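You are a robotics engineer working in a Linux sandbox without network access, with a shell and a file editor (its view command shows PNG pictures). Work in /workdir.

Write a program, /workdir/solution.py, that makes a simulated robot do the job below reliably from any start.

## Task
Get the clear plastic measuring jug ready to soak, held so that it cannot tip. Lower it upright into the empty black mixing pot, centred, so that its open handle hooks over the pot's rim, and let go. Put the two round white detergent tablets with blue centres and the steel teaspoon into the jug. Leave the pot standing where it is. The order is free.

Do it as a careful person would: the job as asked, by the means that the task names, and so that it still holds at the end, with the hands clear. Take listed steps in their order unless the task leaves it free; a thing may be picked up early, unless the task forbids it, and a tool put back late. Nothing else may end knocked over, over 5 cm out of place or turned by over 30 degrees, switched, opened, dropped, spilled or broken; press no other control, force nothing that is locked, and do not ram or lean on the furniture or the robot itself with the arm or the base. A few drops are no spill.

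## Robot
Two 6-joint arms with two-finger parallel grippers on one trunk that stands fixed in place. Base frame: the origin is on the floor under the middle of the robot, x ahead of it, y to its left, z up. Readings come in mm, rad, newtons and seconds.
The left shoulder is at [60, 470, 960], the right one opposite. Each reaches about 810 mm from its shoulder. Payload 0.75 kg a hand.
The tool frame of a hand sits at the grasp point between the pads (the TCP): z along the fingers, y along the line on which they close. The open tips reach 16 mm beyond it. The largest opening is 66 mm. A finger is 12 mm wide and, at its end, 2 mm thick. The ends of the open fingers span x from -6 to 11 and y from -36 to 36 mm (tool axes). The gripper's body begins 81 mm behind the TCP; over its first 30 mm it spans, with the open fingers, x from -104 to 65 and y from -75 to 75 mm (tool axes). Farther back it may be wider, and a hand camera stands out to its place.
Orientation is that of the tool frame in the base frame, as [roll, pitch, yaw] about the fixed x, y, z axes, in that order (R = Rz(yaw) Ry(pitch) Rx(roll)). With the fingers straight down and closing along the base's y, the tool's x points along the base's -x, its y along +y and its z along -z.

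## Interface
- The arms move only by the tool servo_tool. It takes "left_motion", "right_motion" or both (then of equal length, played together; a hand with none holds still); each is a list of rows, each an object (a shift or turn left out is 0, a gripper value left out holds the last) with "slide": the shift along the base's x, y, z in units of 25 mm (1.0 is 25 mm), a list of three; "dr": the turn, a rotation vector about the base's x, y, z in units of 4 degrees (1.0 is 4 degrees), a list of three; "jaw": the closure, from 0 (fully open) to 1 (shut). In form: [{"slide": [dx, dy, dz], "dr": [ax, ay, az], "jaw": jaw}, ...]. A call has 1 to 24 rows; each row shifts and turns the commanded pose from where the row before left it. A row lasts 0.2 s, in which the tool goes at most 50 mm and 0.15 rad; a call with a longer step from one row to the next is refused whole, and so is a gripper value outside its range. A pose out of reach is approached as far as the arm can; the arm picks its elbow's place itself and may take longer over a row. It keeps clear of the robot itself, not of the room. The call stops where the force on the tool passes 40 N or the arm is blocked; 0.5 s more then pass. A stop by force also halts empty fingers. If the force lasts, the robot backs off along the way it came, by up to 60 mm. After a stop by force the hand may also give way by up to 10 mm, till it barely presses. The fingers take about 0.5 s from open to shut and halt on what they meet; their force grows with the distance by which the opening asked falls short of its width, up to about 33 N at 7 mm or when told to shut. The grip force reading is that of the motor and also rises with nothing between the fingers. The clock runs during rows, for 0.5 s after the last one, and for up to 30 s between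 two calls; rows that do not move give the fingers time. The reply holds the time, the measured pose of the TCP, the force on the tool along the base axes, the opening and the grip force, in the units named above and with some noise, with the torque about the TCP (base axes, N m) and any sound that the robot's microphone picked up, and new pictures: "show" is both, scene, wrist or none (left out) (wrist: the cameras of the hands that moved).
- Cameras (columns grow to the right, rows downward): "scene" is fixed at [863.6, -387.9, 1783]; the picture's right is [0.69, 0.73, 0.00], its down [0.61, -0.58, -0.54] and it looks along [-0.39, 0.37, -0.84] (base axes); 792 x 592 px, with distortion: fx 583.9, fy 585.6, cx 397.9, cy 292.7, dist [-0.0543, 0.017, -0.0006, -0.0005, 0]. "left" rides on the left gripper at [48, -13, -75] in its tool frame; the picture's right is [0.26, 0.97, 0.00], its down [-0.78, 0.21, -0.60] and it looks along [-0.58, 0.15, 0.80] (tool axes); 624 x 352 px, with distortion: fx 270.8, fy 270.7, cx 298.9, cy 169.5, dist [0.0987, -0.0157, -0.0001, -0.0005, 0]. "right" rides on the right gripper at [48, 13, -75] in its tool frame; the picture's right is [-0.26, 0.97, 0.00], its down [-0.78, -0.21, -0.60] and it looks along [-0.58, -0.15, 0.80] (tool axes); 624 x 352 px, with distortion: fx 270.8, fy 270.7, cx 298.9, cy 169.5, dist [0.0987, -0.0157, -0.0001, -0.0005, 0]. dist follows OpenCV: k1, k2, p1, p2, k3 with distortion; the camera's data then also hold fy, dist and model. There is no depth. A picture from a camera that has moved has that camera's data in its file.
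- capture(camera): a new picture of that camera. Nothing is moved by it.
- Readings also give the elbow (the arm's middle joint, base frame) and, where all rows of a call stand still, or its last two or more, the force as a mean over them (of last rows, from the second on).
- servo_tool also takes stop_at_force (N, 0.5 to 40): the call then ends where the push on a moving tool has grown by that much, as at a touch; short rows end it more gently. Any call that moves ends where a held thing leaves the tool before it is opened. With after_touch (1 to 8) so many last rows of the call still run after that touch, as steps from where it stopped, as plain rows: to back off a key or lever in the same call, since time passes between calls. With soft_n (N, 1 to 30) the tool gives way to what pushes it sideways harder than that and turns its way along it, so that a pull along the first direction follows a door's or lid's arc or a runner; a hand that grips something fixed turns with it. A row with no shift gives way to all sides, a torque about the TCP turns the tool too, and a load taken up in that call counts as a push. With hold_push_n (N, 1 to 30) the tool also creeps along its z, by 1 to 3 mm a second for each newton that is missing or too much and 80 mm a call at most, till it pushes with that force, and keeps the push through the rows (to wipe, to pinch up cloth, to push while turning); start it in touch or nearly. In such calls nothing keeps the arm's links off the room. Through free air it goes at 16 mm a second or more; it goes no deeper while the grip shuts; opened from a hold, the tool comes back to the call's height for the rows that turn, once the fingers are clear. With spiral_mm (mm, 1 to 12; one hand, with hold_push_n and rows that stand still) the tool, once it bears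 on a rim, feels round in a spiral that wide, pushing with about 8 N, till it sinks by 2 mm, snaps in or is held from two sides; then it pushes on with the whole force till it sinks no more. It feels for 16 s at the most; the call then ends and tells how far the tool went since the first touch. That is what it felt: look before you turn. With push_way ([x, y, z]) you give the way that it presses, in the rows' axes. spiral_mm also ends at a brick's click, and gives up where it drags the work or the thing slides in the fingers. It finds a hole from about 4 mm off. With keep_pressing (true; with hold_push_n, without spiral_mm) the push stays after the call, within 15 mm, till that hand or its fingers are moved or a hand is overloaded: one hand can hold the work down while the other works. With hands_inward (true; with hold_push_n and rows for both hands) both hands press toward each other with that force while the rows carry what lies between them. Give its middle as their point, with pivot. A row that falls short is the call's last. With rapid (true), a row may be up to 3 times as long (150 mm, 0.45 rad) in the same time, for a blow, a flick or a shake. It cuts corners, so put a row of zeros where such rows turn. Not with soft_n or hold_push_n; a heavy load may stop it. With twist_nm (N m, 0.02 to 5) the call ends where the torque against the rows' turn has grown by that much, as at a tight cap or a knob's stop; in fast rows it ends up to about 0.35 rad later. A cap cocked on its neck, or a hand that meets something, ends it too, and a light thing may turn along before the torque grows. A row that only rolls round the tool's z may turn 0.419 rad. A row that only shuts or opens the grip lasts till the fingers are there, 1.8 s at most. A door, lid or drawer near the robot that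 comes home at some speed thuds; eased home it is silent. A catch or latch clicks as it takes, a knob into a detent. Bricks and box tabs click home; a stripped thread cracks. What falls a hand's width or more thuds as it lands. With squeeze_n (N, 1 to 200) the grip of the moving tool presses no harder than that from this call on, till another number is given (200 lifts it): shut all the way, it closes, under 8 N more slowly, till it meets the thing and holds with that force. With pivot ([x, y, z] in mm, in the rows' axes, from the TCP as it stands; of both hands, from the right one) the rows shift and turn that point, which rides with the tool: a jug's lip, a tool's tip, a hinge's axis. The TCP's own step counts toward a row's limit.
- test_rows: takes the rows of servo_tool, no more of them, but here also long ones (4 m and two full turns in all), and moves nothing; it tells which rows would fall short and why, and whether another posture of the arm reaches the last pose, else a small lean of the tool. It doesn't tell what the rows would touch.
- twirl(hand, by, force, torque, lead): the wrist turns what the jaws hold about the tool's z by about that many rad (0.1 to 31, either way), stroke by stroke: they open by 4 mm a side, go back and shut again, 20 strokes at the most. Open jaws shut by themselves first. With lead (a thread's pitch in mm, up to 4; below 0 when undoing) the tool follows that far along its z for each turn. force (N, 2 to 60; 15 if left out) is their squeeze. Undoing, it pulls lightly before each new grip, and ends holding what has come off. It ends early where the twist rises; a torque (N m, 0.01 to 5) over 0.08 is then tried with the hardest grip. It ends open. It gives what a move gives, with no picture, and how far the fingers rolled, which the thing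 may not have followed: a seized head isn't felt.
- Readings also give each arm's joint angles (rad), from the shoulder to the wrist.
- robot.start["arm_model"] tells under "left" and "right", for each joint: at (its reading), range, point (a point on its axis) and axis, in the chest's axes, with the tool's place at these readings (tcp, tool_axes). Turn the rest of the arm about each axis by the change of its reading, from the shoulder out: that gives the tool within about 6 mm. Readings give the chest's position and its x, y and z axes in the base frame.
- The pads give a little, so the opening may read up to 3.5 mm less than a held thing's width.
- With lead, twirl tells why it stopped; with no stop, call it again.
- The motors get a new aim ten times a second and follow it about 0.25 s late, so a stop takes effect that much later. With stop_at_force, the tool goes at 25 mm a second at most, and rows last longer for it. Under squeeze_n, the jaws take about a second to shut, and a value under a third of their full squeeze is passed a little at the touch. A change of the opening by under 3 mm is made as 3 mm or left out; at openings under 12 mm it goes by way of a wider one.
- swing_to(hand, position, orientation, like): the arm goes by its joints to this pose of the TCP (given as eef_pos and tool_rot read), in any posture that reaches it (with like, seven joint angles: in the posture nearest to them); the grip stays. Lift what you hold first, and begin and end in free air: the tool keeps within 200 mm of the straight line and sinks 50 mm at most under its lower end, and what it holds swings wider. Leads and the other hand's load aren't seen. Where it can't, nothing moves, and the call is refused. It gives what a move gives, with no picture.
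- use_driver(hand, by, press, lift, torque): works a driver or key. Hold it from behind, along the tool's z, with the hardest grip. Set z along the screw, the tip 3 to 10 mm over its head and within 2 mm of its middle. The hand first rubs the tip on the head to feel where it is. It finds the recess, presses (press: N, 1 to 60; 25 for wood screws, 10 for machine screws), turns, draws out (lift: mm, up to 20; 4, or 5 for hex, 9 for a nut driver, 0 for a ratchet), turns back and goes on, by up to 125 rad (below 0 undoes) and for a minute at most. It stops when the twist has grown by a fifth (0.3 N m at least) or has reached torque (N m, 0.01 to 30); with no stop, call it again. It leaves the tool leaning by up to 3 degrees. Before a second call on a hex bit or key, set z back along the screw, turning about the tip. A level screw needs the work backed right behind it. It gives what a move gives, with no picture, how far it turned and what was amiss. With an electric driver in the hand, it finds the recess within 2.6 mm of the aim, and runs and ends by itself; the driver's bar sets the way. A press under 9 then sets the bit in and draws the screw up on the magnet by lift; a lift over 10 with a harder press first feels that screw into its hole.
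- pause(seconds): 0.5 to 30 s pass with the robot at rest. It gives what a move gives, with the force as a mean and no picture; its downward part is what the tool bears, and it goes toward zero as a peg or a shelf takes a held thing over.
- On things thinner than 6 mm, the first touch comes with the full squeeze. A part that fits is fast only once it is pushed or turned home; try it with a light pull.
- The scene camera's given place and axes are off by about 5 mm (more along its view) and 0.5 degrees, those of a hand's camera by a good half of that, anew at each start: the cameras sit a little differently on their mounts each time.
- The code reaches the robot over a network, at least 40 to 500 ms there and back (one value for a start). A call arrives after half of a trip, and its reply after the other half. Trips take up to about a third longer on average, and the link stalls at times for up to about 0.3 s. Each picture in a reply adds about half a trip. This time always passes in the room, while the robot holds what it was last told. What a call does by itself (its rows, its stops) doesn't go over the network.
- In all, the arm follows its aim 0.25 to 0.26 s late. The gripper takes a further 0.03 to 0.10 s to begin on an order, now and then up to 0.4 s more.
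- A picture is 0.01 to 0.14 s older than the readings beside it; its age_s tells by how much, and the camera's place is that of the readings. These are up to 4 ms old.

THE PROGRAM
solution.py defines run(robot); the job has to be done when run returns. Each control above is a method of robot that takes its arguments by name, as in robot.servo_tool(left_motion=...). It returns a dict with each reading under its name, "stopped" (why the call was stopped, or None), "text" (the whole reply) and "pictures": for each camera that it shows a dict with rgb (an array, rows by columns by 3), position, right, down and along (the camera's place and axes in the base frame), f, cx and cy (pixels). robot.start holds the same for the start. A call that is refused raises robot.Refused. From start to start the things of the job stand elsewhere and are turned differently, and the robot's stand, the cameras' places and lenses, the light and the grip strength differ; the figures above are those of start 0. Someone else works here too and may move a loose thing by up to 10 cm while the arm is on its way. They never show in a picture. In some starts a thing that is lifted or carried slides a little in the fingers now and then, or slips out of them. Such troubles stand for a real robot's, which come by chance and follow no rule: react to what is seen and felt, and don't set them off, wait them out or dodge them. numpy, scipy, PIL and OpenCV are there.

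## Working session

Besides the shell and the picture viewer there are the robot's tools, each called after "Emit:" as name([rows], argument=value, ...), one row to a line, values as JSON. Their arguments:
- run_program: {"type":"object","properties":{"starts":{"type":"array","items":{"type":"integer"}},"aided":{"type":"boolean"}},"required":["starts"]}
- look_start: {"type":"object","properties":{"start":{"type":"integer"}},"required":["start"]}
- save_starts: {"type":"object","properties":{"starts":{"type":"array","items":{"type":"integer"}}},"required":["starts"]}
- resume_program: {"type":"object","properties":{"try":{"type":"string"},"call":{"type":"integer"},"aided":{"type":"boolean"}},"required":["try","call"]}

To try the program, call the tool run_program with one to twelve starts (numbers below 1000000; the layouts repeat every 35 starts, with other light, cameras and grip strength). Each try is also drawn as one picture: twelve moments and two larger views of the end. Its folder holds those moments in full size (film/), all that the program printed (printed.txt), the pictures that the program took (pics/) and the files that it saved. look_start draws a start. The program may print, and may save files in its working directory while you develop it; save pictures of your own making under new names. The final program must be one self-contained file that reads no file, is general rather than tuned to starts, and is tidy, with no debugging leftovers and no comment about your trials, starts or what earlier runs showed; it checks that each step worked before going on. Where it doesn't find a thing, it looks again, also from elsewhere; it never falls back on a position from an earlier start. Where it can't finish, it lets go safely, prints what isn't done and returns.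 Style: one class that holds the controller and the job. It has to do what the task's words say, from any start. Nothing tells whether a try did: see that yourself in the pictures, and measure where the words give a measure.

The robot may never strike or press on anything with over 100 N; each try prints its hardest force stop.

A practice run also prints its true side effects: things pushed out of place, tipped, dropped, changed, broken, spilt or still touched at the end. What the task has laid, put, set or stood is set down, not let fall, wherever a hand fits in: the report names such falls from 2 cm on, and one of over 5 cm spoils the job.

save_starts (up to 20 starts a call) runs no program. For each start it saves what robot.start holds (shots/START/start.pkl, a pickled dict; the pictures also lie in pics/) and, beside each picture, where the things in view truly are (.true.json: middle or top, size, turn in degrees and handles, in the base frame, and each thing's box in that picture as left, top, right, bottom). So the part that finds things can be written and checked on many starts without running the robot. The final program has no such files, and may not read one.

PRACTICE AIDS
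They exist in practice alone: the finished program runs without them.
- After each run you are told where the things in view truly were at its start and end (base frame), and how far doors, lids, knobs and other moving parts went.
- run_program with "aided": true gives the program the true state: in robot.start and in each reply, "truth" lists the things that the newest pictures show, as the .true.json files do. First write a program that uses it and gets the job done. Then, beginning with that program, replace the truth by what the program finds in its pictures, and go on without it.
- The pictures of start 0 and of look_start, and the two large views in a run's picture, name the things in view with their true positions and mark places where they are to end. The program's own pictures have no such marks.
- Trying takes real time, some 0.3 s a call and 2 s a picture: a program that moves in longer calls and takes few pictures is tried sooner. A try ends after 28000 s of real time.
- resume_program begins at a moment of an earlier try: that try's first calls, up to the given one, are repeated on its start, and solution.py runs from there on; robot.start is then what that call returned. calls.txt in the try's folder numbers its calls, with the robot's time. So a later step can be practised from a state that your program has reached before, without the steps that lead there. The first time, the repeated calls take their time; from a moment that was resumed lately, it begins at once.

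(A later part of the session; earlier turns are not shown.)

```bash
cd /workdir && wc -l src/*.py && cat src/e_job.py
```

```text
   83 src/a_geometry.py
  114 src/b_shapes.py
  276 src/c_vision.py
  160 src/d_arm.py
  859 src/e_job.py
 1492 total


# ---------------------------------------------------------------- controller and job

SEAT = (21.0, 33.0)      # lowest and highest that the jug's base comes to rest above the pot's
OFF_CENTRE = 4.0         # with the jug this far toward its handle, its spout has as much room
OVER_RIM = POT_HEIGHT + 27
SKIM = 30.0              # how high the jug is carried where nothing is in its way
ROUNDS = 14


def over_pot(jug, pot, spin):
    """The jug's pose over the middle of the pot, turned by so much from how it stands."""
    return shift(place(pot.pose) + OVER_RIM * Z) @ turn(Z, spin) @ shift(-place(jug.pose)) @ jug.pose


def laden_hand(grip):
    """Points on the hand and on the jug that it holds, in tool axes."""
    return np.r_[hand_points(4), apply(grip, BODIES['jug'])]


class SoakJob:
    """A step that fails raises RuntimeError; the job then makes things safe, looks and tries anew."""

    def __init__(self, robot):
        self.robot = robot
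        self.reading = robot.start
        self.things = []
        self.seat = None                     # the jug's pose in the pot's frame, once it is there
        self.left_at = None                  # the same, as measured when the jug was let go
        self.pot_afar = None                 # the pot's pose as the scene camera sees it
        self.lowerings = 0                   # how often the jug has been taken to the pot
        self.visits = []                     # arm and place, whenever a hand went for a thing
        self.tried = []                      # tool poses of the grasps that have been tried
        self.fallen = set()                  # names of the things that may have fallen
        self.left_to_do = {'tablet': 2, 'spoon': 1}
        self.arms = [self.make_arm(side) for side in ('left', 'right')]
        self.scene_eye = np.array(robot.start['pictures']['scene']['position'], float)

    # ------------------------------------------------------------ moving

    def make_arm(self, side):
        start = self.robot.start
        shoulder = (np.array(start['chest position'])
                    + np.array(start['arm_model'][side]['point'][1]) @ np.array(start['chest axes']))
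        arm = SimpleNamespace(side=side, shoulder=shoulder, held=None, grip=None, taken_at=None,
                              pot=None, home=shift(shoulder + [240, 0, 200]) @ attitude(0, 0, 0))
        arm.aim, arm.trail, arm.drag = self.tool(arm), np.zeros(6), np.zeros(6)
        arm.camera = self.camera_mount(arm, start['pictures'][side])
        return arm

    def other(self, arm):
        return self.arms[arm is self.arms[0]]

    def tool(self, arm):
        roll, pitch, yaw = self.reading[arm.side + '_tool_rot']
        return (shift(self.reading[arm.side + '_eef_pos'])
                @ turn(Z, yaw) @ turn(Y, pitch) @ turn(X, roll))

    def opening(self, arm):
        return self.reading[arm.side + '_width']

    def joints(self, arm):
        return to_joints(arm.shoulder, self.tool(arm))

    def send(self, arm, rows, **options):
        """Plays the rows. Tells why they were stopped, if they were."""
        for first in range(0, len(rows), 24):
            try:
                self.reading = self.robot.servo_tool(
                    **{arm.side + '_motion': rows[first:first + 24]}, **options)
                stopped = self.reading['stopped']
            except self.robot.Refused as refusal:
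                stopped = f'a move was refused: {refusal}'
            if stopped:
                arm.drag = np.zeros(6)
                arm.aim = self.aim_for(arm, self.joints(arm))
                return stopped
        return None

    def set_fingers(self, arm, opening, squeeze=200):
        stopped = self.send(arm, [{'jaw': 1 - opening / 66}, {}], squeeze_n=squeeze)
        if stopped:
            raise RuntimeError(stopped)

    def aim_for(self, arm, q):
        """The pose to command so that the soft joints come to rest at these angles."""
        return nudged(to_frames(arm.shoulder, q + SAG + FRICTION * arm.drag)[1], arm.trail)

    def rows_along(self, arm, path):
        """Rows that lead through a list of joint angles."""
        before, rows = self.joints(arm), []
        for q in path:
            arm.drag = np.clip(arm.drag + (q - before) / 0.003, -1, 1)
            before, aim = q, self.aim_for(arm, q)
            d = difference(aim, arm.aim)
            count = int(max(norm(d[:3]) / 48, norm(d[3:]) / 0.145)) + 1
            rows += [{'slide': (d[:3] / 25 / count).tolist(),
                      'dr': (d[3:] / (4 * DEG) / count).tolist()}] * count
            arm.aim = aim
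        return rows

    def follow(self, arm, path, learn=0.7):
        """Runs through joint angles, and learns how far the tool trails its aim."""
        for _ in range(6):
            stopped = self.send(arm, self.rows_along(arm, path))
            if not stopped or 'force' not in stopped or self.joints(arm)[2] > STRAIGHT:
                break
            path = path[norm(path - self.joints(arm)).argmin():]
        if stopped or 'leant on' in self.reading['text']:
            raise RuntimeError(stopped or f'the {arm.side} arm touches something')
        miss = difference(to_frames(arm.shoulder, path[-1])[1], self.tool(arm))
        arm.trail = arm.trail + learn * miss
        if norm(miss[:3]) > 30 or norm(miss[3:]) > 10 * DEG:
            raise RuntimeError(f'the {arm.side} hand has not got where it was sent')

    def paced(self, arm, path, pace):
        """The same path of joint angles, in steps of at most `pace` mm, with gentle ends."""
        poses = to_frames(arm.shoulder, path)[1]
        steps = np.array([difference(b, a) for a, b in zip(poses, poses[1:])])
        lengths = [norm(steps[:, :3]), 300 * norm(steps[:, 3:]), 120 * norm(np.diff(path, axis=0))]
        way = np.r_[0, np.cumsum(np.max(lengths, 0) + 1e-6)]
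        count = int(way[-1] / pace) + 3
        speed = np.minimum(np.minimum(np.arange(count) + 0.7, count - 0.3 - np.arange(count)), 2.7)
        at = np.cumsum(speed) / speed.sum() * way[-1]
        return np.stack([np.interp(at, way, angles) for angles in path.T], -1)

    def go_through(self, arm, poses, pace):
        if slack(arm.shoulder, poses[-1]) < -0.04:
            raise RuntimeError('a pose is out of reach')
        path = to_joints(arm.shoulder, np.array([self.tool(arm), *poses]))
        self.follow(arm, self.paced(arm, path, pace))

    def glide(self, arm, goal, pace, within):
        """Moves the tool straight to the goal, and corrects until it is within so many mm."""
        start, trail = self.tool(arm), arm.trail
        steps = np.linspace(0, 1, 9)[1:, None] * difference(goal, start)
        self.go_through(arm, nudged(start, steps), pace)
        misses = []
        while True:
            d = difference(goal, self.tool(arm))
            misses.append(max(norm(d[:3]), 120 * norm(d[3:])))
            if misses[-1] < within or len(misses) > 6:
                return
            if len(misses) > 2 and min(misses[-2:]) > max(0.85 * misses[-3], 3.5):
                arm.trail = trail            # something bears the hand: do not press on
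                return self.ease(arm)
            self.follow(arm, [to_joints(arm.shoulder, goal)])

    def approach(self, arm, goal, pace, within):
        """Glides to a goal where the hand is to touch nothing."""
        self.glide(arm, goal, pace, within)
        if norm(place(self.tool(arm) - goal)) > 9:
            raise RuntimeError(f'something is in the way of the {arm.side} hand')

    def ease(self, arm):
        """Stops pressing, and stays."""
        self.follow(arm, [self.joints(arm)], learn=0)

    def feel_down(self, arm, goal, highest, lowest, firm):
        """Lowers the tool to where it is borne, between two heights reckoned from the goal.

        It counts as borne once it stays `firm` mm above its aim.
        """
        height = place(self.tool(arm) - goal)[2]
        while height > lowest - firm:
            height -= 2
            step = shift(height * Z) @ goal
            self.follow(arm, [to_joints(arm.shoulder, step)], learn=0.3 * (height > highest))
            if place(self.tool(arm) - step)[2] > firm + shortfall(highest, height + firm):
                break
        self.ease(arm)

    def rise(self, arm, by):
        lifts = shift(np.linspace(0, by, 7)[1:, None] * Z)
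        self.go_through(arm, pulled_in(arm.shoulder, lifts @ self.tool(arm), self.tool(arm)), 14)

    def low_route(self, arm, goal):
        """Tool poses that take a held thing straight across the bench, no higher than it must."""
        ends = np.array([self.tool(arm), goal])
        poses = to_frames(arm.shoulder, np.linspace(*to_joints(arm.shoulder, ends), 20))[1]
        line = np.linspace(*place(ends @ arm.grip), 20)
        line[:, 2] = min(line[[0, -1], 2])
        lifts = shift(np.arange(0, 300, 12)[:, None, None] * Z)
        poses = pulled_in(arm.shoulder, lifts @ shift(line - place(poses @ arm.grip)) @ poses, *ends)
        barred = self.spare_room(arm, poses, goal, 45) < 0
        least = np.max(barred[:-1] * np.arange(1, len(lifts))[:, None], 0)
        least = np.max([least, np.r_[0, least[:-1]], np.r_[least[1:], 0]], 0)
        least = np.minimum(np.maximum.accumulate(least), np.maximum.accumulate(least[::-1])[::-1])
        return poses[least, range(len(line))]

    def routes(self, arm, goal):
        """Lists of tool poses by which the hand may go to the goal, the lowest first."""
        if arm.held:
            yield self.low_route(arm, goal)
        for level in np.arange(BENCH, BENCH + 400, 30):
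            yield [pulled_in(arm.shoulder, shift(shortfall(place(T)[2], level) * Z) @ T, T)
                   for T in (self.tool(arm), goal)]

    def travel(self, arm, goal):
        """Takes the hand to the goal by the first route that keeps clear, else by the clearest."""
        options = []
        for route in self.routes(arm, goal):
            q = to_joints(arm.shoulder, np.array([self.tool(arm), *route, goal]))
            q[1:-1] = np.clip(q[1:-1], LOWEST + 0.03, HIGHEST - 0.03)
            path = np.concatenate([np.linspace(a, b, 2 + int(12 * norm(b - a)))
                                   for a, b in zip(q, q[1:])])
            poses = to_frames(arm.shoulder, path)[1]
            room = self.spare_room(arm, poses, goal, 24 if arm.held else 45).min()
            options.append((room, path))
            if room > -3:
                break
        path = max(options, key=lambda option: option[0])[1]
        self.follow(arm, self.paced(arm, path, 30 if arm.held else 36))

    def away(self, arm):
        return norm(place(self.tool(arm) - arm.home)) > 40

    def park(self, arm):
        if self.away(arm):
            self.travel(arm, arm.home)

    # ------------------------------------------------------------ room to move

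    def thing(self, name):
        return next((thing for thing in self.things if thing.name == name), None)

    def body(self, arm):
        """Points on the hand and on what it holds, in tool axes."""
        held = [apply(arm.grip, BODIES[arm.held.name])] if arm.held else []
        return np.concatenate([hand_points(self.opening(arm)), *held])

    def arm_gap(self, arm, T, points):
        """Distance of points from an arm whose tool is at T."""
        wrist, body, tip = apply(T, [[0, 0, -HAND], [-20, 0, -110], TIP])
        return np.minimum.reduce([rod_gap(points, elbow_at(arm.shoulder, T), wrist) - LIMB,
                                  rod_gap(points, wrist, tip) - LIMB, norm(points - body) - 110])

    def gap(self, arm, points, but=()):
        """For each set of points, its least distance from the things and from the other arm."""
        gaps = [self.arm_gap(self.other(arm), self.tool(self.other(arm)), points)]
        for thing in self.things:
            if not any(thing is t for t in (arm.held, *but)):
                gaps += [drum_gap(points, apply(thing.pose, x * X), radius, height)
                         for x, radius, height in DRUMS[thing.name]]
        return np.min([gap.min(-1) for gap in gaps], 0)

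    def clearance(self, arm, poses, points, but=(), bench=BENCH):
        """For each tool pose, the room round the forearm and round points given in tool axes."""
        forearm = np.linspace(elbow_at(arm.shoulder, poses), apply(poses, -HAND * Z), 9, axis=-2)
        points = apply(poses, points)
        return np.minimum.reduce([self.gap(arm, points, but), self.gap(arm, forearm) - LIMB,
                                  points[..., 2].min(-1) - bench])

    def spare_room(self, arm, poses, goal, wanted):
        """How much more room than wanted there is on the way; less is wanted near its ends."""
        points = self.body(arm)
        for T in (self.tool(arm), goal):
            wanted = np.minimum(wanted, self.clearance(arm, T, points) + norm(place(poses - T)) / 4)
        return self.clearance(arm, poses, points) - wanted

    def effort(self, arm, poses, start):
        """A measure of how far the joints turn between two poses."""
        return norm(to_joints(arm.shoulder, poses) - to_joints(arm.shoulder, start))

    # ------------------------------------------------------------ seeing

    def camera_mount(self, arm, picture):
        """The camera's pose in tool axes, corrected by where it sees the fingertips."""
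        view, T = find_edges(make_view(picture)), self.tool(arm)
        spread = [7] * 3 + [0.004] * 3
        fingers, quality = track([view], finger_outline(self.opening(arm)), T, spread)
        camera = shift(view.eye - (place(fingers - T) if quality > 0.65 else 0))
        camera[:3, :3] = view.axes
        return inverse(T) @ camera

    def look(self, viewer=None):
        """A view from an arm's camera, or from the scene camera, with the robot masked out."""
        name = viewer.side if viewer else 'scene'
        view = make_view(self.robot.capture(camera=name)['pictures'][name])
        for arm in self.arms:
            T = self.tool(arm)
            if arm is viewer:
                view.eye = place(T @ arm.camera)
            else:
                around = grid([-35, 35], [-35, 35], [-35, 35])
                wrist = apply(T, around - HAND * Z)
                hide(view, np.r_[elbow_at(arm.shoulder, T) + around, wrist])
                hide(view, np.r_[apply(T, grid([-35, 55], [-75, 75], [-75])), wrist])
                hide(view, apply(T, HOUSING))
            for part in finger_parts(self.opening(arm)):
                hide(view, apply(T, part))
        return find_edges(view)

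    def viewpoints(self, arm, target, distance, aim):
        """Tool poses from which the hand's camera sees the target, with their sights and costs."""
        azimuth, tilt, roll = grid(range(-75, 76, 15), range(-24, 73, 8), range(-150, 181, 30)).T * DEG
        R = attitude(heading(target - arm.shoulder) + azimuth, tilt, roll)
< truncated lines 306-579 >
...""
        target, carrier = place(pot.pose) + 165 * Z, self.other(watcher)
        poses, sights, costs = self.viewpoints(watcher, target, 310, Z)
        points = apply(poses, self.body(watcher)[::3])
        lines = target - sights[:, None] * np.linspace(60, 310, 6)[:, None]
        for T in carrier_poses:
            costs += shortfall(self.arm_gap(carrier, T, points).min(-1), 70) ** 2 / 20
            costs += shortfall(self.arm_gap(carrier, T, lines).min(-1), 40) / 2
        to_scene = unit(self.scene_eye - target)
        scene_line = target + to_scene * np.linspace(0, 400, 9)[:, None]
        costs += [shortfall(self.arm_gap(watcher, T, scene_line).min(), 90) / 2 for T in poses]
        costs += (100 * np.abs(sights[:, 2] + 0.6) + 30 * (unit(sights[:, :2]) @ unit(to_scene[:2])) ** 2
                  + 8 * self.effort(watcher, poses, watcher.home)
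                  + 40 * np.abs(apply(poses, watcher.camera[:3, 0]) - place(poses))[:, 2])
        self.set_fingers(watcher, 66)
        self.travel(watcher, poses[costs.argmin()])

    def jug_from_pot(self, cameras, expected, off):
        """The jug's pose in the pot's frame. A camera's error drops out, as it sees both."""
        views = []
        for camera in cameras:
            view = self.look(camera.arm)
            pot = self.refind(view, self.thing('pot'), camera.pot, camera.off,
                              0.003 + 0.003 * camera.off * bool(camera.arm))
            if pot is not None:
                camera.pot, camera.off, to_pot = pot, 4, inverse(pot)
                view.eye, view.axes = apply(to_pot, view.eye), to_pot[:3, :3] @ view.axes
                views.append(view)
        if not views:
            raise RuntimeError('the pot is not where it was')
        near, wide = (track(views, jug_outside(place(expected)[2]), expected,
                            [s, s, s, 0.005 * s, 0.005 * s, 0.06]) for s in (off, 16))
        pose, quality = near if near[1] > wide[1] - 0.02 - 0.06 * (off < 10) else wide
        if quality < FAINT['jug'] - 0.03:
            raise RuntimeError('the jug is not seen over the pot')
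        return pose

    def sight_jug(self, arm, cameras, off):
        """Sees the held jug against the pot, and notes both as this arm has to reckon them."""
        self.check_grip(arm)
        pot, held = self.thing('pot'), self.tool(arm) @ arm.grip
        seen = self.jug_from_pot(cameras, inverse(pot.pose) @ held, off)
        self.realign(pot, shift(place(held - seen)))
        arm.grip = inverse(self.tool(arm)) @ pot.pose @ seen
        return seen

    def easiest_turn(self, arm, in_pot):
        """The tool pose for this pose of the jug, turned about the pot if that is hard to reach."""
        spins = np.arange(-24, 25, 4) * DEG
        poses = self.thing('pot').pose @ turn(Z, spins) @ in_pot @ inverse(arm.grip)
        return poses[np.argmin(strain(arm.shoulder, poses) + 150 * np.abs(spins)
                               + 8 * norm(place(pulled_in(arm.shoulder, poses) - poses)))]

    def lower_jug(self, arm, cameras, stages):
        """Centres the jug at each of these heights in turn, then lowers it until the pot bears it."""
        for step in range(14):
            seen = self.sight_jug(arm, cameras, 4 if step else 15)
            centred = turn(Z, heading(seen[:3, 0])) @ shift(OFF_CENTRE * X)
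            if norm(place(centred - seen)[:2]) < 4.5 and lean(seen) < 2.5 * DEG:
                stages = stages[1:]
            height = stages[0] if stages else SEAT[1] + 4
            goal = self.easiest_turn(arm, shift(height * Z) @ centred)
            self.glide(arm, goal, 7, 2)
            if not stages:
                return self.feel_down(arm, goal, -3, SEAT[0] - SEAT[1] - 2, 2.5)
        raise RuntimeError('the jug could not be centred')

    def seat_jug(self):
        """Takes the jug by its rim and stands it in the pot, or sets it straight there."""
        jug, pot = self.thing('jug'), self.thing('pot')
        arm, grasp, _ = self.plan_carry(self.arms, jug, pot)
        self.size_up(arm, jug, grasp)
        arm, grasp, spin = self.plan_carry([arm], jug, pot)
        self.close_in(arm, jug, grasp, 75, 30 + (JUG_HEIGHT - 13 - apply(grasp, TIP)[2]))
        self.approach(arm, jug.pose @ grasp, 6, 2)
        self.grip(arm, jug, inverse(jug.pose) @ self.tool(arm))
        stages = [72, SEAT[1] + 11]
        if self.seat is None:
            low, high = self.carry(arm, arm.grip, spin)
            arm.taken_at = shift(-SKIM * Z) @ low[-1]
            self.go_through(arm, np.r_[low, high], 16)
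            if spin is None:                 # it is set down for the other hand to take it on
                return self.make_safe()
            stages = [POT_HEIGHT + 20, POT_HEIGHT + 9, 108] + stages
        else:
            self.rise(arm, 20)
        self.lowerings, self.left_at = self.lowerings + 1, None
        jug.pose = self.tool(arm) @ arm.grip
        over = over_pot(jug, pot, 0) @ inverse(arm.grip)
        self.post_watcher(self.other(arm), pot, [over, shift(-POT_HEIGHT * Z) @ over])
        cameras = [SimpleNamespace(arm=viewer, pot=self.pot_afar, off=15)
                   for viewer in (None, self.other(arm))]
        self.lower_jug(arm, cameras, stages)
        seen = self.sight_jug(arm, cameras, 4)
        if lean(seen) > 2 * DEG:             # the fingers weigh on the rim and rock the jug
            self.glide(arm, shift(55 * lean(seen) * Z) @ self.tool(arm), 5, 1.5)
        jug.pose = pot.pose @ seen
        self.let_go(arm)
        self.rise(arm, 50)
        self.left_at = self.jug_from_pot(cameras, seen, 4)

    def seated(self):
        """Whether the jug is home in the pot. It is set straight once or twice if it leans."""
        return (self.seat is not None and place(self.seat)[2] < SEAT[1] + 7
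                and lean(self.seat) < (4.5 + 1.5 * self.lowerings) * DEG)

    # ------------------------------------------------------------ the tablets and the spoon

    def plan_release(self, arm, name, grip, start):
        """Cost, entry pose and release pose that take a held thing as deep as the hand fits."""
        held, mouth = apply(grip, BODIES[name]), apply(self.thing('jug').pose, JUG_HEIGHT * Z)
        azimuth, tilt, roll = grid(range(-45, 46, 15), range(0, 86, 6), range(-160, 181, 20)).T * DEG
        R = attitude(heading(mouth - arm.shoulder) + azimuth, tilt, roll)
        R = shift(-apply(R, held.mean(0))) @ R
        R = R[(norm(apply(R, held)[..., :2]).max(-1) < 50)
              & (slack(arm.shoulder, shift(mouth - 15 * Z) @ R) > 0)]
        if not len(R):
            return np.inf, None, None
        poses = (shift(grid(*[range(-16, 17, 8)] * 2, [0]))[:, None] @ R).reshape(-1, 4, 4)
        hand = hand_points(48 if name == 'tablet' else 20)
        points = apply(poses, np.r_[held, hand]).astype(np.float32)
        height = (mouth_floor(points) - points[..., 2]).max(-1)
        lowest = points[:, :len(held), 2].min(-1) + height
        over_mouth = norm(points[:, :len(held), :2]).max(-1) < 42
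        release = shift(mouth + (height[:, None] - JUG_HEIGHT) * Z) @ poses
        entry = shift(shortfall(lowest, JUG_HEIGHT + 28)[:, None] * Z) @ release
        costs = (lowest + strain(arm.shoulder, release, entry)
                 + 1000 * ~(over_mouth | (lowest < JUG_HEIGHT - 45))
                 + 6 * self.effort(arm, release, start))
        return min(zip(costs, entry, release), key=lambda option: option[0])

    def plan_loading(self, arms, thing):
        """The arm and the grasp with which a thing goes into the jug most easily."""
        options = []
        for arm in arms:
            grasps, costs = self.grasp_costs(arm, thing)
            if thing.name == 'spoon':
                costs += 120 * grasps[:, 2, 1] ** 2 - 50 * np.abs(grasps[:, 0, 2])
                kinds = 2 * (grasps[:, 0, 2] > 0) + (grasps[:, 0, 0] > 0)
            else:
                costs += 40 * (1 + grasps[:, 2, 2])
                kinds = to_joints(arm.shoulder, thing.pose @ grasps)[:, 5] // 2
            for kind in set(kinds):
                best = np.where(kinds == kind, costs, np.inf).argmin()
                release = self.plan_release(arm, thing.name, inverse(grasps[best]),
                                            thing.pose @ grasps[best])
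                options.append((costs[best] + release[0], arm, grasps[best]))
        cost, arm, grasp = min(options, key=lambda option: option[0], default=(np.inf, None, None))
        if cost > 1000:
            raise RuntimeError(f'no hand can take the {thing.name} to the jug')
        return arm, grasp

    def pick_up(self, arm, thing, grasp):
        self.size_up(arm, thing, grasp)
        arm, grasp = self.plan_loading([arm], thing)
        self.close_in(arm, thing, grasp, 60, 26)
        goal = thing.pose @ grasp
        if thing.name == 'spoon':
            self.glide(arm, goal @ shift(-10 * Z), 5, 2)
            self.feel_down(arm, goal, 5, -10, 6)
            if abs(grasp[2, 1]) > 0.1:       # the lower finger leaves the bench as the fingers close
                self.set_fingers(arm, 13)
                self.feel_down(arm, goal, 5, -10, 6)
        else:
            self.approach(arm, goal, 6, 2.5)
        self.grip(arm, thing, grasp)
        lifted = shift(8 * Z) @ self.tool(arm)
        self.go_through(arm, [lifted, lifted @ shift(-45 * Z)], 14)
        self.check_grip(arm)

    def refind_stack(self, view, off, askew):
        """The pose in a view of the pot that holds the jug, from their rims, and its quality."""
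        rims = np.r_[ring(78.4, POT_HEIGHT, 60), ring(71.2, POT_HEIGHT, 30),
                     loop(apply(self.seat, jug_rim()[:, :3]))]
        return track([view], rims, self.thing('pot').pose, [off, off, off, askew, askew, 0])

    def look_into_jug(self, arm):
        """Notes where this arm has to take things, and checks that the jug still sits as it did."""
        jug, pot = self.thing('jug'), self.thing('pot')
        view = self.go_and_look(arm, apply(jug.pose, JUG_HEIGHT * Z), 200, self.tool(arm),
                                [jug, pot], steep=300)
        arm.pot, quality = self.refind_stack(view, 12, 0.03)
        if quality < CLEAR['pot']:
            raise RuntimeError('the pot with the jug is not where it was')
        self.realign(pot, arm.pot)

    def look_at_load(self, arm):
        """Sees how the thing lies in the fingers. Gives the view, with the thing masked out."""
        view, thing = self.look(arm), arm.held
        if thing.name == 'spoon' and self.opening(arm) < 3.2:       # it has rolled onto its faces
            roll = turn(X, np.arctan(arm.grip[1, 1] / (1e-9 - arm.grip[1, 2])))
            arm.grip = arm.grip @ shift(10 * Z) @ roll @ shift(-10 * Z)
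        T, quality = track([view], thing.outline, self.tool(arm) @ arm.grip, [3, 3, 3, 0.1, 0.1, 0.1])
        if quality > FAINT[thing.name]:
            arm.grip = inverse(self.tool(arm)) @ T
        hide(view, apply(self.tool(arm) @ arm.grip, BODIES[thing.name]))
        return find_edges(view)

    def put_in_jug(self, arm):
        thing, jug, pot = arm.held, self.thing('jug'), self.thing('pot')
        self.look_at_load(arm)
        self.realign(pot, arm.pot)
        mouth = apply(jug.pose, JUG_HEIGHT * Z)
        cost, entry, release = self.plan_release(arm, thing.name, arm.grip, self.tool(arm))
        if cost > 1000:
            raise RuntimeError(f'the {thing.name} lies badly in the fingers')
        self.travel(arm, entry)
        self.check_grip(arm)
        T, quality = self.refind_stack(self.look_at_load(arm), 5, 0.015)
        if quality < CLEAR['pot']:
            afar = self.refind(self.look(), pot, self.pot_afar, 4, 0.003)
            if afar is None or norm(place(afar - self.pot_afar)) > 7:
                raise RuntimeError('the pot is not where it was')
        if quality > 0.3:
            self.realign(pot, T)
        error = shift(apply(jug.pose, JUG_HEIGHT * Z) - mouth)
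        self.glide(arm, error @ entry, 8, 3)
        self.glide(arm, error @ release, 8, 3)
        self.check_grip(arm)
        self.let_go(arm)
        self.things = [other for other in self.things if other is not thing]
        self.left_to_do[thing.name] -= 1
        self.rise(arm, shortfall(apply(release, TIP)[2], mouth[2] + 30))

    def load_jug(self):
        """Puts what is known to lie on the bench into the jug. False if nothing could be tried."""
        def order(thing):
            return self.failures(thing, self.arms), thing.name == 'spoon', place(thing.pose)[0]

        tried_any = False
        loose = [thing for thing in self.things if thing.name in self.left_to_do and order(thing)[0] < 5]
        for thing in sorted(loose, key=order):
            arm, grasp = self.attempt(self.plan_loading, self.arms, thing) or (None, None)
            if arm:
                tried_any = True
                self.park(self.other(arm))
                if arm.pot is None:
                    self.look_into_jug(arm)
                self.pick_up(arm, thing, grasp)
                self.put_in_jug(arm)
                self.look_into_jug(arm)
        return tried_any

    # ------------------------------------------------------------ the whole job

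    def next_steps(self):
        """Looks over the bench and does what can be done. Tells whether to go on or to end."""
        for _ in range(2):
            self.survey({})
            if self.thing('pot') and self.thing('jug'):
                break
        else:
            return 'end'
        if not self.seated():
            self.seat_jug()
            return 'go on'
        for name in self.left_to_do:
            self.left_to_do[name] = max(self.left_to_do[name], self.count(name))
        if self.load_jug():
            return 'go on'
        if any(self.count(name) < left for name, left in self.left_to_do.items()):
            self.survey(self.left_to_do)
            if self.seated() and self.load_jug():
                return 'go on'
        return 'end'

    def run(self):
        for _ in range(ROUNDS):
            outcome = self.attempt(self.next_steps)
            if outcome is None:
                self.make_safe()
            elif outcome == 'end':
                break
        for arm in self.arms:
            self.attempt(self.park, arm)
        undone = [] if self.seated() else ['the jug is not seen standing upright in the pot']
        for name, left in self.left_to_do.items():
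            if self.count(name):
                undone.append(f'{self.count(name)} {name}(s) still on the bench')
            if left > self.count(name):
                undone.append(f'{left - self.count(name)} {name}(s) not found, '
                              'and not seen to go into the jug')
        print('Not done: ' + '; '.join(undone) if undone else
              'Done: the jug stands in the pot, with both tablets and the teaspoon in it.')


def run(robot):
    SoakJob(robot).run()
```

```bash
cd /workdir && sed -n 300,585p src/e_job.py
```

```text
        poses = shift(target - distance * sights - apply(R, place(arm.camera))) @ R
        keep = (slack(arm.shoulder, poses) > 0.1) & (sights[:, 2] < -0.1)
        room = self.clearance(arm, poses[keep], self.body(arm)[::3])
        keep[keep] = room > 20
        if not keep.any():
            raise RuntimeError('the hand cannot look there')
        costs = shortfall(room[room > 20], 60) ** 2 / 10 + strain(arm.shoulder, poses[keep]) / 2
        return poses[keep], sights[keep], costs

    def go_and_look(self, arm, target, distance, like, seen=(), steep=40):
        """Looks down at the target from a pose that is much like the given one."""
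        poses, sights, costs = self.viewpoints(arm, target, distance, (0, -0.12, 1))
        lines = target - sights[:, None] * np.linspace(40, distance, 8)[:, None]
        costs += (shortfall(self.gap(arm, lines, seen), 30) + steep * (1 + sights[:, 2])
                  + 15 * self.effort(arm, poses, like))
        self.set_fingers(arm, 66)
        self.travel(arm, poses[costs.argmin()])
        return self.look(arm)

    def refind(self, view, thing, prior, off, askew):
        """The thing's pose in a view, if it is about `off` mm from where it was expected."""
        for wide, least in ((off, FAINT), (2 * off, CLEAR)):
            spread = [wide, wide, min(wide, 8), askew, askew, (askew + 0.02) * (thing.name in HANDLED)]
            T, quality = track([view], thing.outline, prior, spread)
            if (quality > least[thing.name] and norm(place(T - prior)) < 10 + 2.5 * off
                    and looks_like(view, thing.name, T, if_hidden=True)):
                return T
        return None

    def bench_views(self):
        """Views of the bench: first the scene camera's, then the hands' from several places."""
        for arm in self.arms:
            self.park(arm)
        yield self.look()
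        for x, inward in ((560, 330), (420, 430), (680, 250), (520, 120)):
            for arm in self.arms:
                target = np.array([x, arm.shoulder[1] - inward * np.sign(arm.shoulder[1]), BENCH])
                yield self.go_and_look(arm, target, 400, arm.home, self.things)
                self.park(arm)

    def count(self, name):
        return sum(thing.name == name for thing in self.things)

    def note(self, name, things, most=1):
        """Adds the found things that are not known yet, up to so many of the kind."""
        for thing in things:
            apart = {name: 34, 'pot': 75 * (name != 'jug')}
            if self.count(name) < most and all(
                    norm(place(thing.pose - known.pose)[:2]) >= apart.get(known.name, 0)
                    for known in self.things):
                self.things.append(thing)

    def anchor(self, view, pot):
        """Shifts a view so that it sees the pot where the pot is known to be."""
        T = self.refind(view, pot, pot.pose, 20, 0.04)
        if T is not None:
            view.eye = view.eye + apply(pot.pose - T, POT_HEIGHT / 2 * Z) * [1, 1, 0]

    def survey(self, needed):
        """Finds everything anew, and keeps looking while one of the needed things is missing."""
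        self.things, self.seat = [], None
        for arm in self.arms:
            arm.pot = None
        for view in self.bench_views():
            if self.thing('pot'):
                self.anchor(view, self.thing('pot'))
            else:
                self.note('pot', search(view, 'pot', last=self.pot_afar))
            pot = self.thing('pot')
            if pot and not self.thing('jug'):
                beside = [jug for jug in search(view, 'jug') if norm(place(jug.pose - pot.pose)) > 100]
                inside = search_pot(view, pot.pose, self.left_at) if self.lowerings else []
                self.note('jug', clearest_first(beside + inside))
                jug = self.thing('jug')
                if jug and jug.outline is not OUTLINES['jug']:
                    self.seat = inverse(pot.pose) @ jug.pose
            if pot:
                self.pot_afar = pot.pose
                hide(view, apply(pot.pose, np.r_[60 * circle(12), 77 * circle(12) + POT_HEIGHT * Z]))
            for name, most in (('tablet', 2), ('spoon', 1)):
                self.note(name, search(view, name, name in self.fallen), most)
            if all(self.count(name) >= n for name, n in {'pot': 1, 'jug': 1, **needed}.items()):
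                return

    # ------------------------------------------------------------ taking and letting go

    def failures(self, thing, arms):
        """How often these arms have gone for a thing where it still lies."""
        return sum(any(arm is a for a in arms) and norm(at - place(thing.pose)) < 30
                   for arm, at in self.visits)

    def grasp_costs(self, arm, thing):
        """The grasps of a thing that the arm can reach, with a cost for each."""
        grasps = GRASPS[thing.name]
        if thing.outline is UPTURNED['spoon']:       # its handle is off the bench further back
            grasps = shift(-28 * X) @ grasps
        poses = thing.pose @ grasps
        costs = strain(arm.shoulder, poses, poses @ shift(-60 * Z))
        grasps, poses, costs = grasps[costs < 1000], poses[costs < 1000], costs[costs < 1000]
        hand = hand_points(OPENING[thing.name])
        gap = np.minimum.reduce([
            self.clearance(arm, poses, hand, [thing], bench=0),
            *(self.clearance(arm, poses @ shift(-back * Z), hand_points(66), [thing], bench=0) + 2
              for back in (25, 45, 70)),
            apply(grasps, hand[hand[:, 2] < -50])[..., 2].min(-1) + 4])
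        if thing.name == 'jug':
            gap = np.minimum(gap, rod_gap(apply(grasps, hand), HANDLE[0], HANDLE[6]).min(-1) - 6)
        costs += shortfall(gap, 18) ** 2 / 3 + 25 * shortfall(gap, 10) + 1000 * (gap < 3)
        sight = unit(place(thing.pose) - place(poses @ shift(-26 * Z) @ arm.camera))
        costs += 150 * shortfall(-sight[:, 2], 0.5) * (thing.name == 'spoon')
        costs += 100 * self.failures(thing, [arm])
        for T in self.tried:
            costs += 15 * (norm(place(poses - T)) < 30) * (self.effort(arm, poses, T) < 0.3)
        return grasps, costs + 2 * self.effort(arm, poses, self.tool(arm))

    def size_up(self, arm, thing, grasp):
        """Takes a first look at a thing from the hand that is to grasp it."""
        self.visits.append((arm, place(thing.pose)))
        middle = apply(thing.pose, BODIES[thing.name]).mean(0)
        around = [thing, self.thing('pot')] if self.seat is not None and thing.name == 'jug' else [thing]
        view = self.go_and_look(arm, middle, 300 if thing.name == 'jug' else 220,
                                thing.pose @ grasp, around)
        self.follow_up(view, thing, 14, 0.04)

    def follow_up(self, view, thing, off, askew):
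        T = self.refind(view, thing, thing.pose, off, askew)
        if T is None:
            raise RuntimeError(f'the {thing.name} is not where it was')
        self.realign(thing, T)

    def realign(self, thing, T):
        """Takes T as the thing's pose. All else shifts with it, as the error is the viewer's."""
        top = DRUMS[thing.name][0][2] * Z
        error = shift(apply(T, top) - apply(thing.pose, top))
        for other in self.things:
            other.pose = T if other is thing else error @ other.pose
        if thing.name == 'pot' and self.seat is not None:
            self.thing('jug').pose = T @ self.seat

    def close_in(self, arm, thing, grasp, far, near):
        """Brings the open fingers to within `near` mm of the grasp, looking again as they come."""
        self.tried.append(thing.pose @ grasp)
        self.travel(arm, thing.pose @ grasp @ shift(-far * Z))
        self.follow_up(self.look(arm), thing, 7, 0.025)
        for _ in range(3):
            before = thing.pose @ grasp
            self.approach(arm, before @ shift(-near * Z), 12, 2.5)
            self.follow_up(self.look(arm), thing, 3, 0.012)
            if norm(apply(thing.pose @ grasp, TIP) - apply(before, TIP)) < 5:
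                break
        self.set_fingers(arm, OPENING[thing.name])

    def holds(self, arm):
        low, high = HELD_OPENING[arm.held.name]
        return low < self.opening(arm) < high

    def check_grip(self, arm):
        if not self.holds(arm):
            raise RuntimeError(f'the {arm.held.name} is not in the fingers')

    def grip(self, arm, thing, grasp):
        self.set_fingers(arm, 0, 18 if thing.name == 'tablet' else 200)
        arm.held, arm.grip, arm.taken_at = thing, inverse(grasp), self.tool(arm)
        self.check_grip(arm)

    def let_go(self, arm):
        self.set_fingers(arm, min(self.opening(arm) + (8 if self.opening(arm) > 20 else 15), 66))
        arm.held = None

    def put_back(self, arm):
        """Sets what the hand holds down where it was taken."""
        above = shift(14 * Z) @ arm.taken_at
        if norm(place(self.tool(arm) - arm.taken_at)[:2]) > 30:
            if arm.held.name == 'jug':
                start, spin = self.tool(arm) @ arm.grip, difference(above, self.tool(arm))[5]
                self.go_through(arm, self.over_rim(arm, start, arm.grip, above @ arm.grip, spin), 16)
            else:
                self.rise(arm, 20 + 2 * shortfall(self.clearance(arm, self.tool(arm), self.body(arm)), 10))
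                self.travel(arm, pulled_in(arm.shoulder, shift(20 * Z) @ above, above))
        self.glide(arm, above, 8, 4)
        self.feel_down(arm, arm.taken_at, 10, -8, 4)
        arm.held.pose = self.tool(arm) @ arm.grip
        self.let_go(arm)

    def make_safe(self):
        """Empties the hands and draws them back."""
        self.fallen |= {arm.held.name for arm in self.arms if arm.held}
        for arm in sorted(self.arms, key=lambda arm: arm.held is not None):
            for _ in range(3):
                if arm.held and self.holds(arm):
                    self.attempt(self.put_back, arm)
            if arm.held or self.opening(arm) < 10:
                self.attempt(self.let_go, arm)
            if self.away(arm):
                self.attempt(self.rise, arm, 70)
                self.attempt(self.park, arm)

    def attempt(self, step, *arguments):
        """Runs a step. Gives its result, or None if it failed."""
        try:
            return step(*arguments)
        except (RuntimeError, self.robot.Refused) as trouble:
            print('Trouble:', trouble)
            return None

    # ------------------------------------------------------------ the jug

    def over_rim(self, arm, start, grip, end, spin):
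        """Tool poses that take the upright jug over the pot's height from one pose to another."""
        a, b = place(start), place(end)
        level = max(a[2], b[2], min(a[2], b[2]) + 30)
        corners = [a, [*a[:2], level], [*b[:2], level], b]
        if a[2] > b[2]:
            corners[1][2] = corners[2][2] = max(level, b[2] + OVER_RIM - 10)
        points = np.concatenate([np.linspace(p, q, 10) for p, q in zip(corners, corners[1:])])
        spins = np.r_[np.zeros(10), np.linspace(0, spin, 10), np.full(10, spin)]
        poses = shift(points) @ turn(Z, spins) @ shift(-a) @ start
        return pulled_in(arm.shoulder, poses @ inverse(grip), *poses[[0, -1]] @ inverse(grip))

    def carry(self, arm, grip, spin):
        """The way to the pot: low over the bench as far as is safe, then up and over the rim.

        Gives both parts. With no spin given, the second is left out.
        """
        jug, pot = self.thing('jug'), self.thing('pot')
        taken = jug.pose @ inverse(grip)
        way = np.linspace(0, 1, 25)[:, None] * place(pot.pose - jug.pose) * [1, 1, 0]
        low = pulled_in(arm.shoulder, shift(way + SKIM * Z) @ taken, taken)
        barred = self.clearance(arm, low, laden_hand(grip), [jug], bench=0) < 35
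        low = low[:max(barred.argmax(), 1)]
        if spin is None:
            return low, low[-1:]
        return low, self.over_rim(arm, low[-1] @ grip, grip, over_pot(jug, pot, spin), spin)

    def carry_options(self, arm, jug, pot):
        """Costs, grasps and turns for taking the jug into the pot, or (no turn) just nearer to it."""
        spins = np.arange(-150, 151, 10) * DEG * (self.seat is None)
        ends = over_pot(jug, pot, spins)
        turning = 6 * np.abs(spins)
        for thing in self.things:            # the handle must not bar the way to the small things
            if thing.name in self.left_to_do:
                turning += shortfall(norm(place(ends @ shift(95 * X) - thing.pose)[:, :2]), 135)
        grasps, costs = self.grasp_costs(arm, jug)
        poses, over = jug.pose @ grasps, ends[:, None] @ grasps
        # A jug that slips swings toward the pinched side, and on the near side the bench ends.
        costs += 40 * shortfall(unit(place(poses - jug.pose)[:, :2])[:, 0], 0.3)
        costs += 1.5 * (apply(grasps, TIP)[:, 2] - 120) + 120 * shortfall(-grasps[:, 2, 2], 0.8) ** 1.5
        effort = self.effort(arm, over, poses)
        direct = (costs + turning[:, None] + 4 * effort + 1000 * (effort > 4)
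                  + strain(arm.shoulder, over, shift(-POT_HEIGHT * Z) @ over)
                  + np.minimum(strain(arm.shoulder, shift(20 * Z) @ over), 200))
        best = zip(*np.unravel_index(np.argsort(direct, None)[:150], direct.shape))
        way = place(pot.pose - jug.pose)
        nearer = costs + 150 + strain(arm.shoulder, shift(way - 175 * unit(way)) @ poses)
        return ([(direct[i, j], arm, grasps[j], spins[i]) for i, j in best]
                + [(nearer[j], arm, grasps[j], None) for j in np.argsort(nearer)[:20]])

    def plan_carry(self, arms, jug, pot):
        """The arm, the grasp and the turn of the easiest option that proves to be possible."""
        options = [option for arm in arms for option in self.carry_options(arm, jug, pot)]
        for cost, arm, grasp, spin in sorted(options, key=lambda option: option[0]):
            low, high = self.carry(arm, inverse(grasp), spin)
            path = np.r_[low, high]
            possible = self.seat is not None or (
                slack(arm.shoulder, path).min() > 0
                and np.abs(np.diff(to_joints(arm.shoulder, path), axis=0)).max() < 1
                and self.clearance(arm, high, laden_hand(inverse(grasp)), [jug]).min() > 8)
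            if cost < 1000 and possible and (spin is not None or norm(place(low[-1] - low[0])) > 30):
                return arm, grasp, spin
        raise RuntimeError('no hand can take the jug to the pot')

    def post_watcher(self, watcher, pot, carrier_poses):
        """Sets the free hand where its camera sees the pot from the side, out of the way."""
        target, carrier = place(pot.pose) + 165 * Z, self.other(watcher)
        poses, sights, costs = self.viewpoints(watcher, target, 310, Z)
        points = apply(poses, self.body(watcher)[::3])
        lines = target - sights[:, None] * np.linspace(60, 310, 6)[:, None]
        for T in carrier_poses:
            costs += shortfall(self.arm_gap(carrier, T, points).min(-1), 70) ** 2 / 20
            costs += shortfall(self.arm_gap(carrier, T, lines).min(-1), 40) / 2
        to_scene = unit(self.scene_eye - target)
        scene_line = target + to_scene * np.linspace(0, 400, 9)[:, None]
        costs += [shortfall(self.arm_gap(watcher, T, scene_line).min(), 90) / 2 for T in poses]
        costs += (100 * np.abs(sights[:, 2] + 0.6) + 30 * (unit(sights[:, :2]) @ unit(to_scene[:2])) ** 2
                  + 8 * self.effort(watcher, poses, watcher.home)
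                  + 40 * np.abs(apply(poses, watcher.camera[:3, 0]) - place(poses))[:, 2])
```

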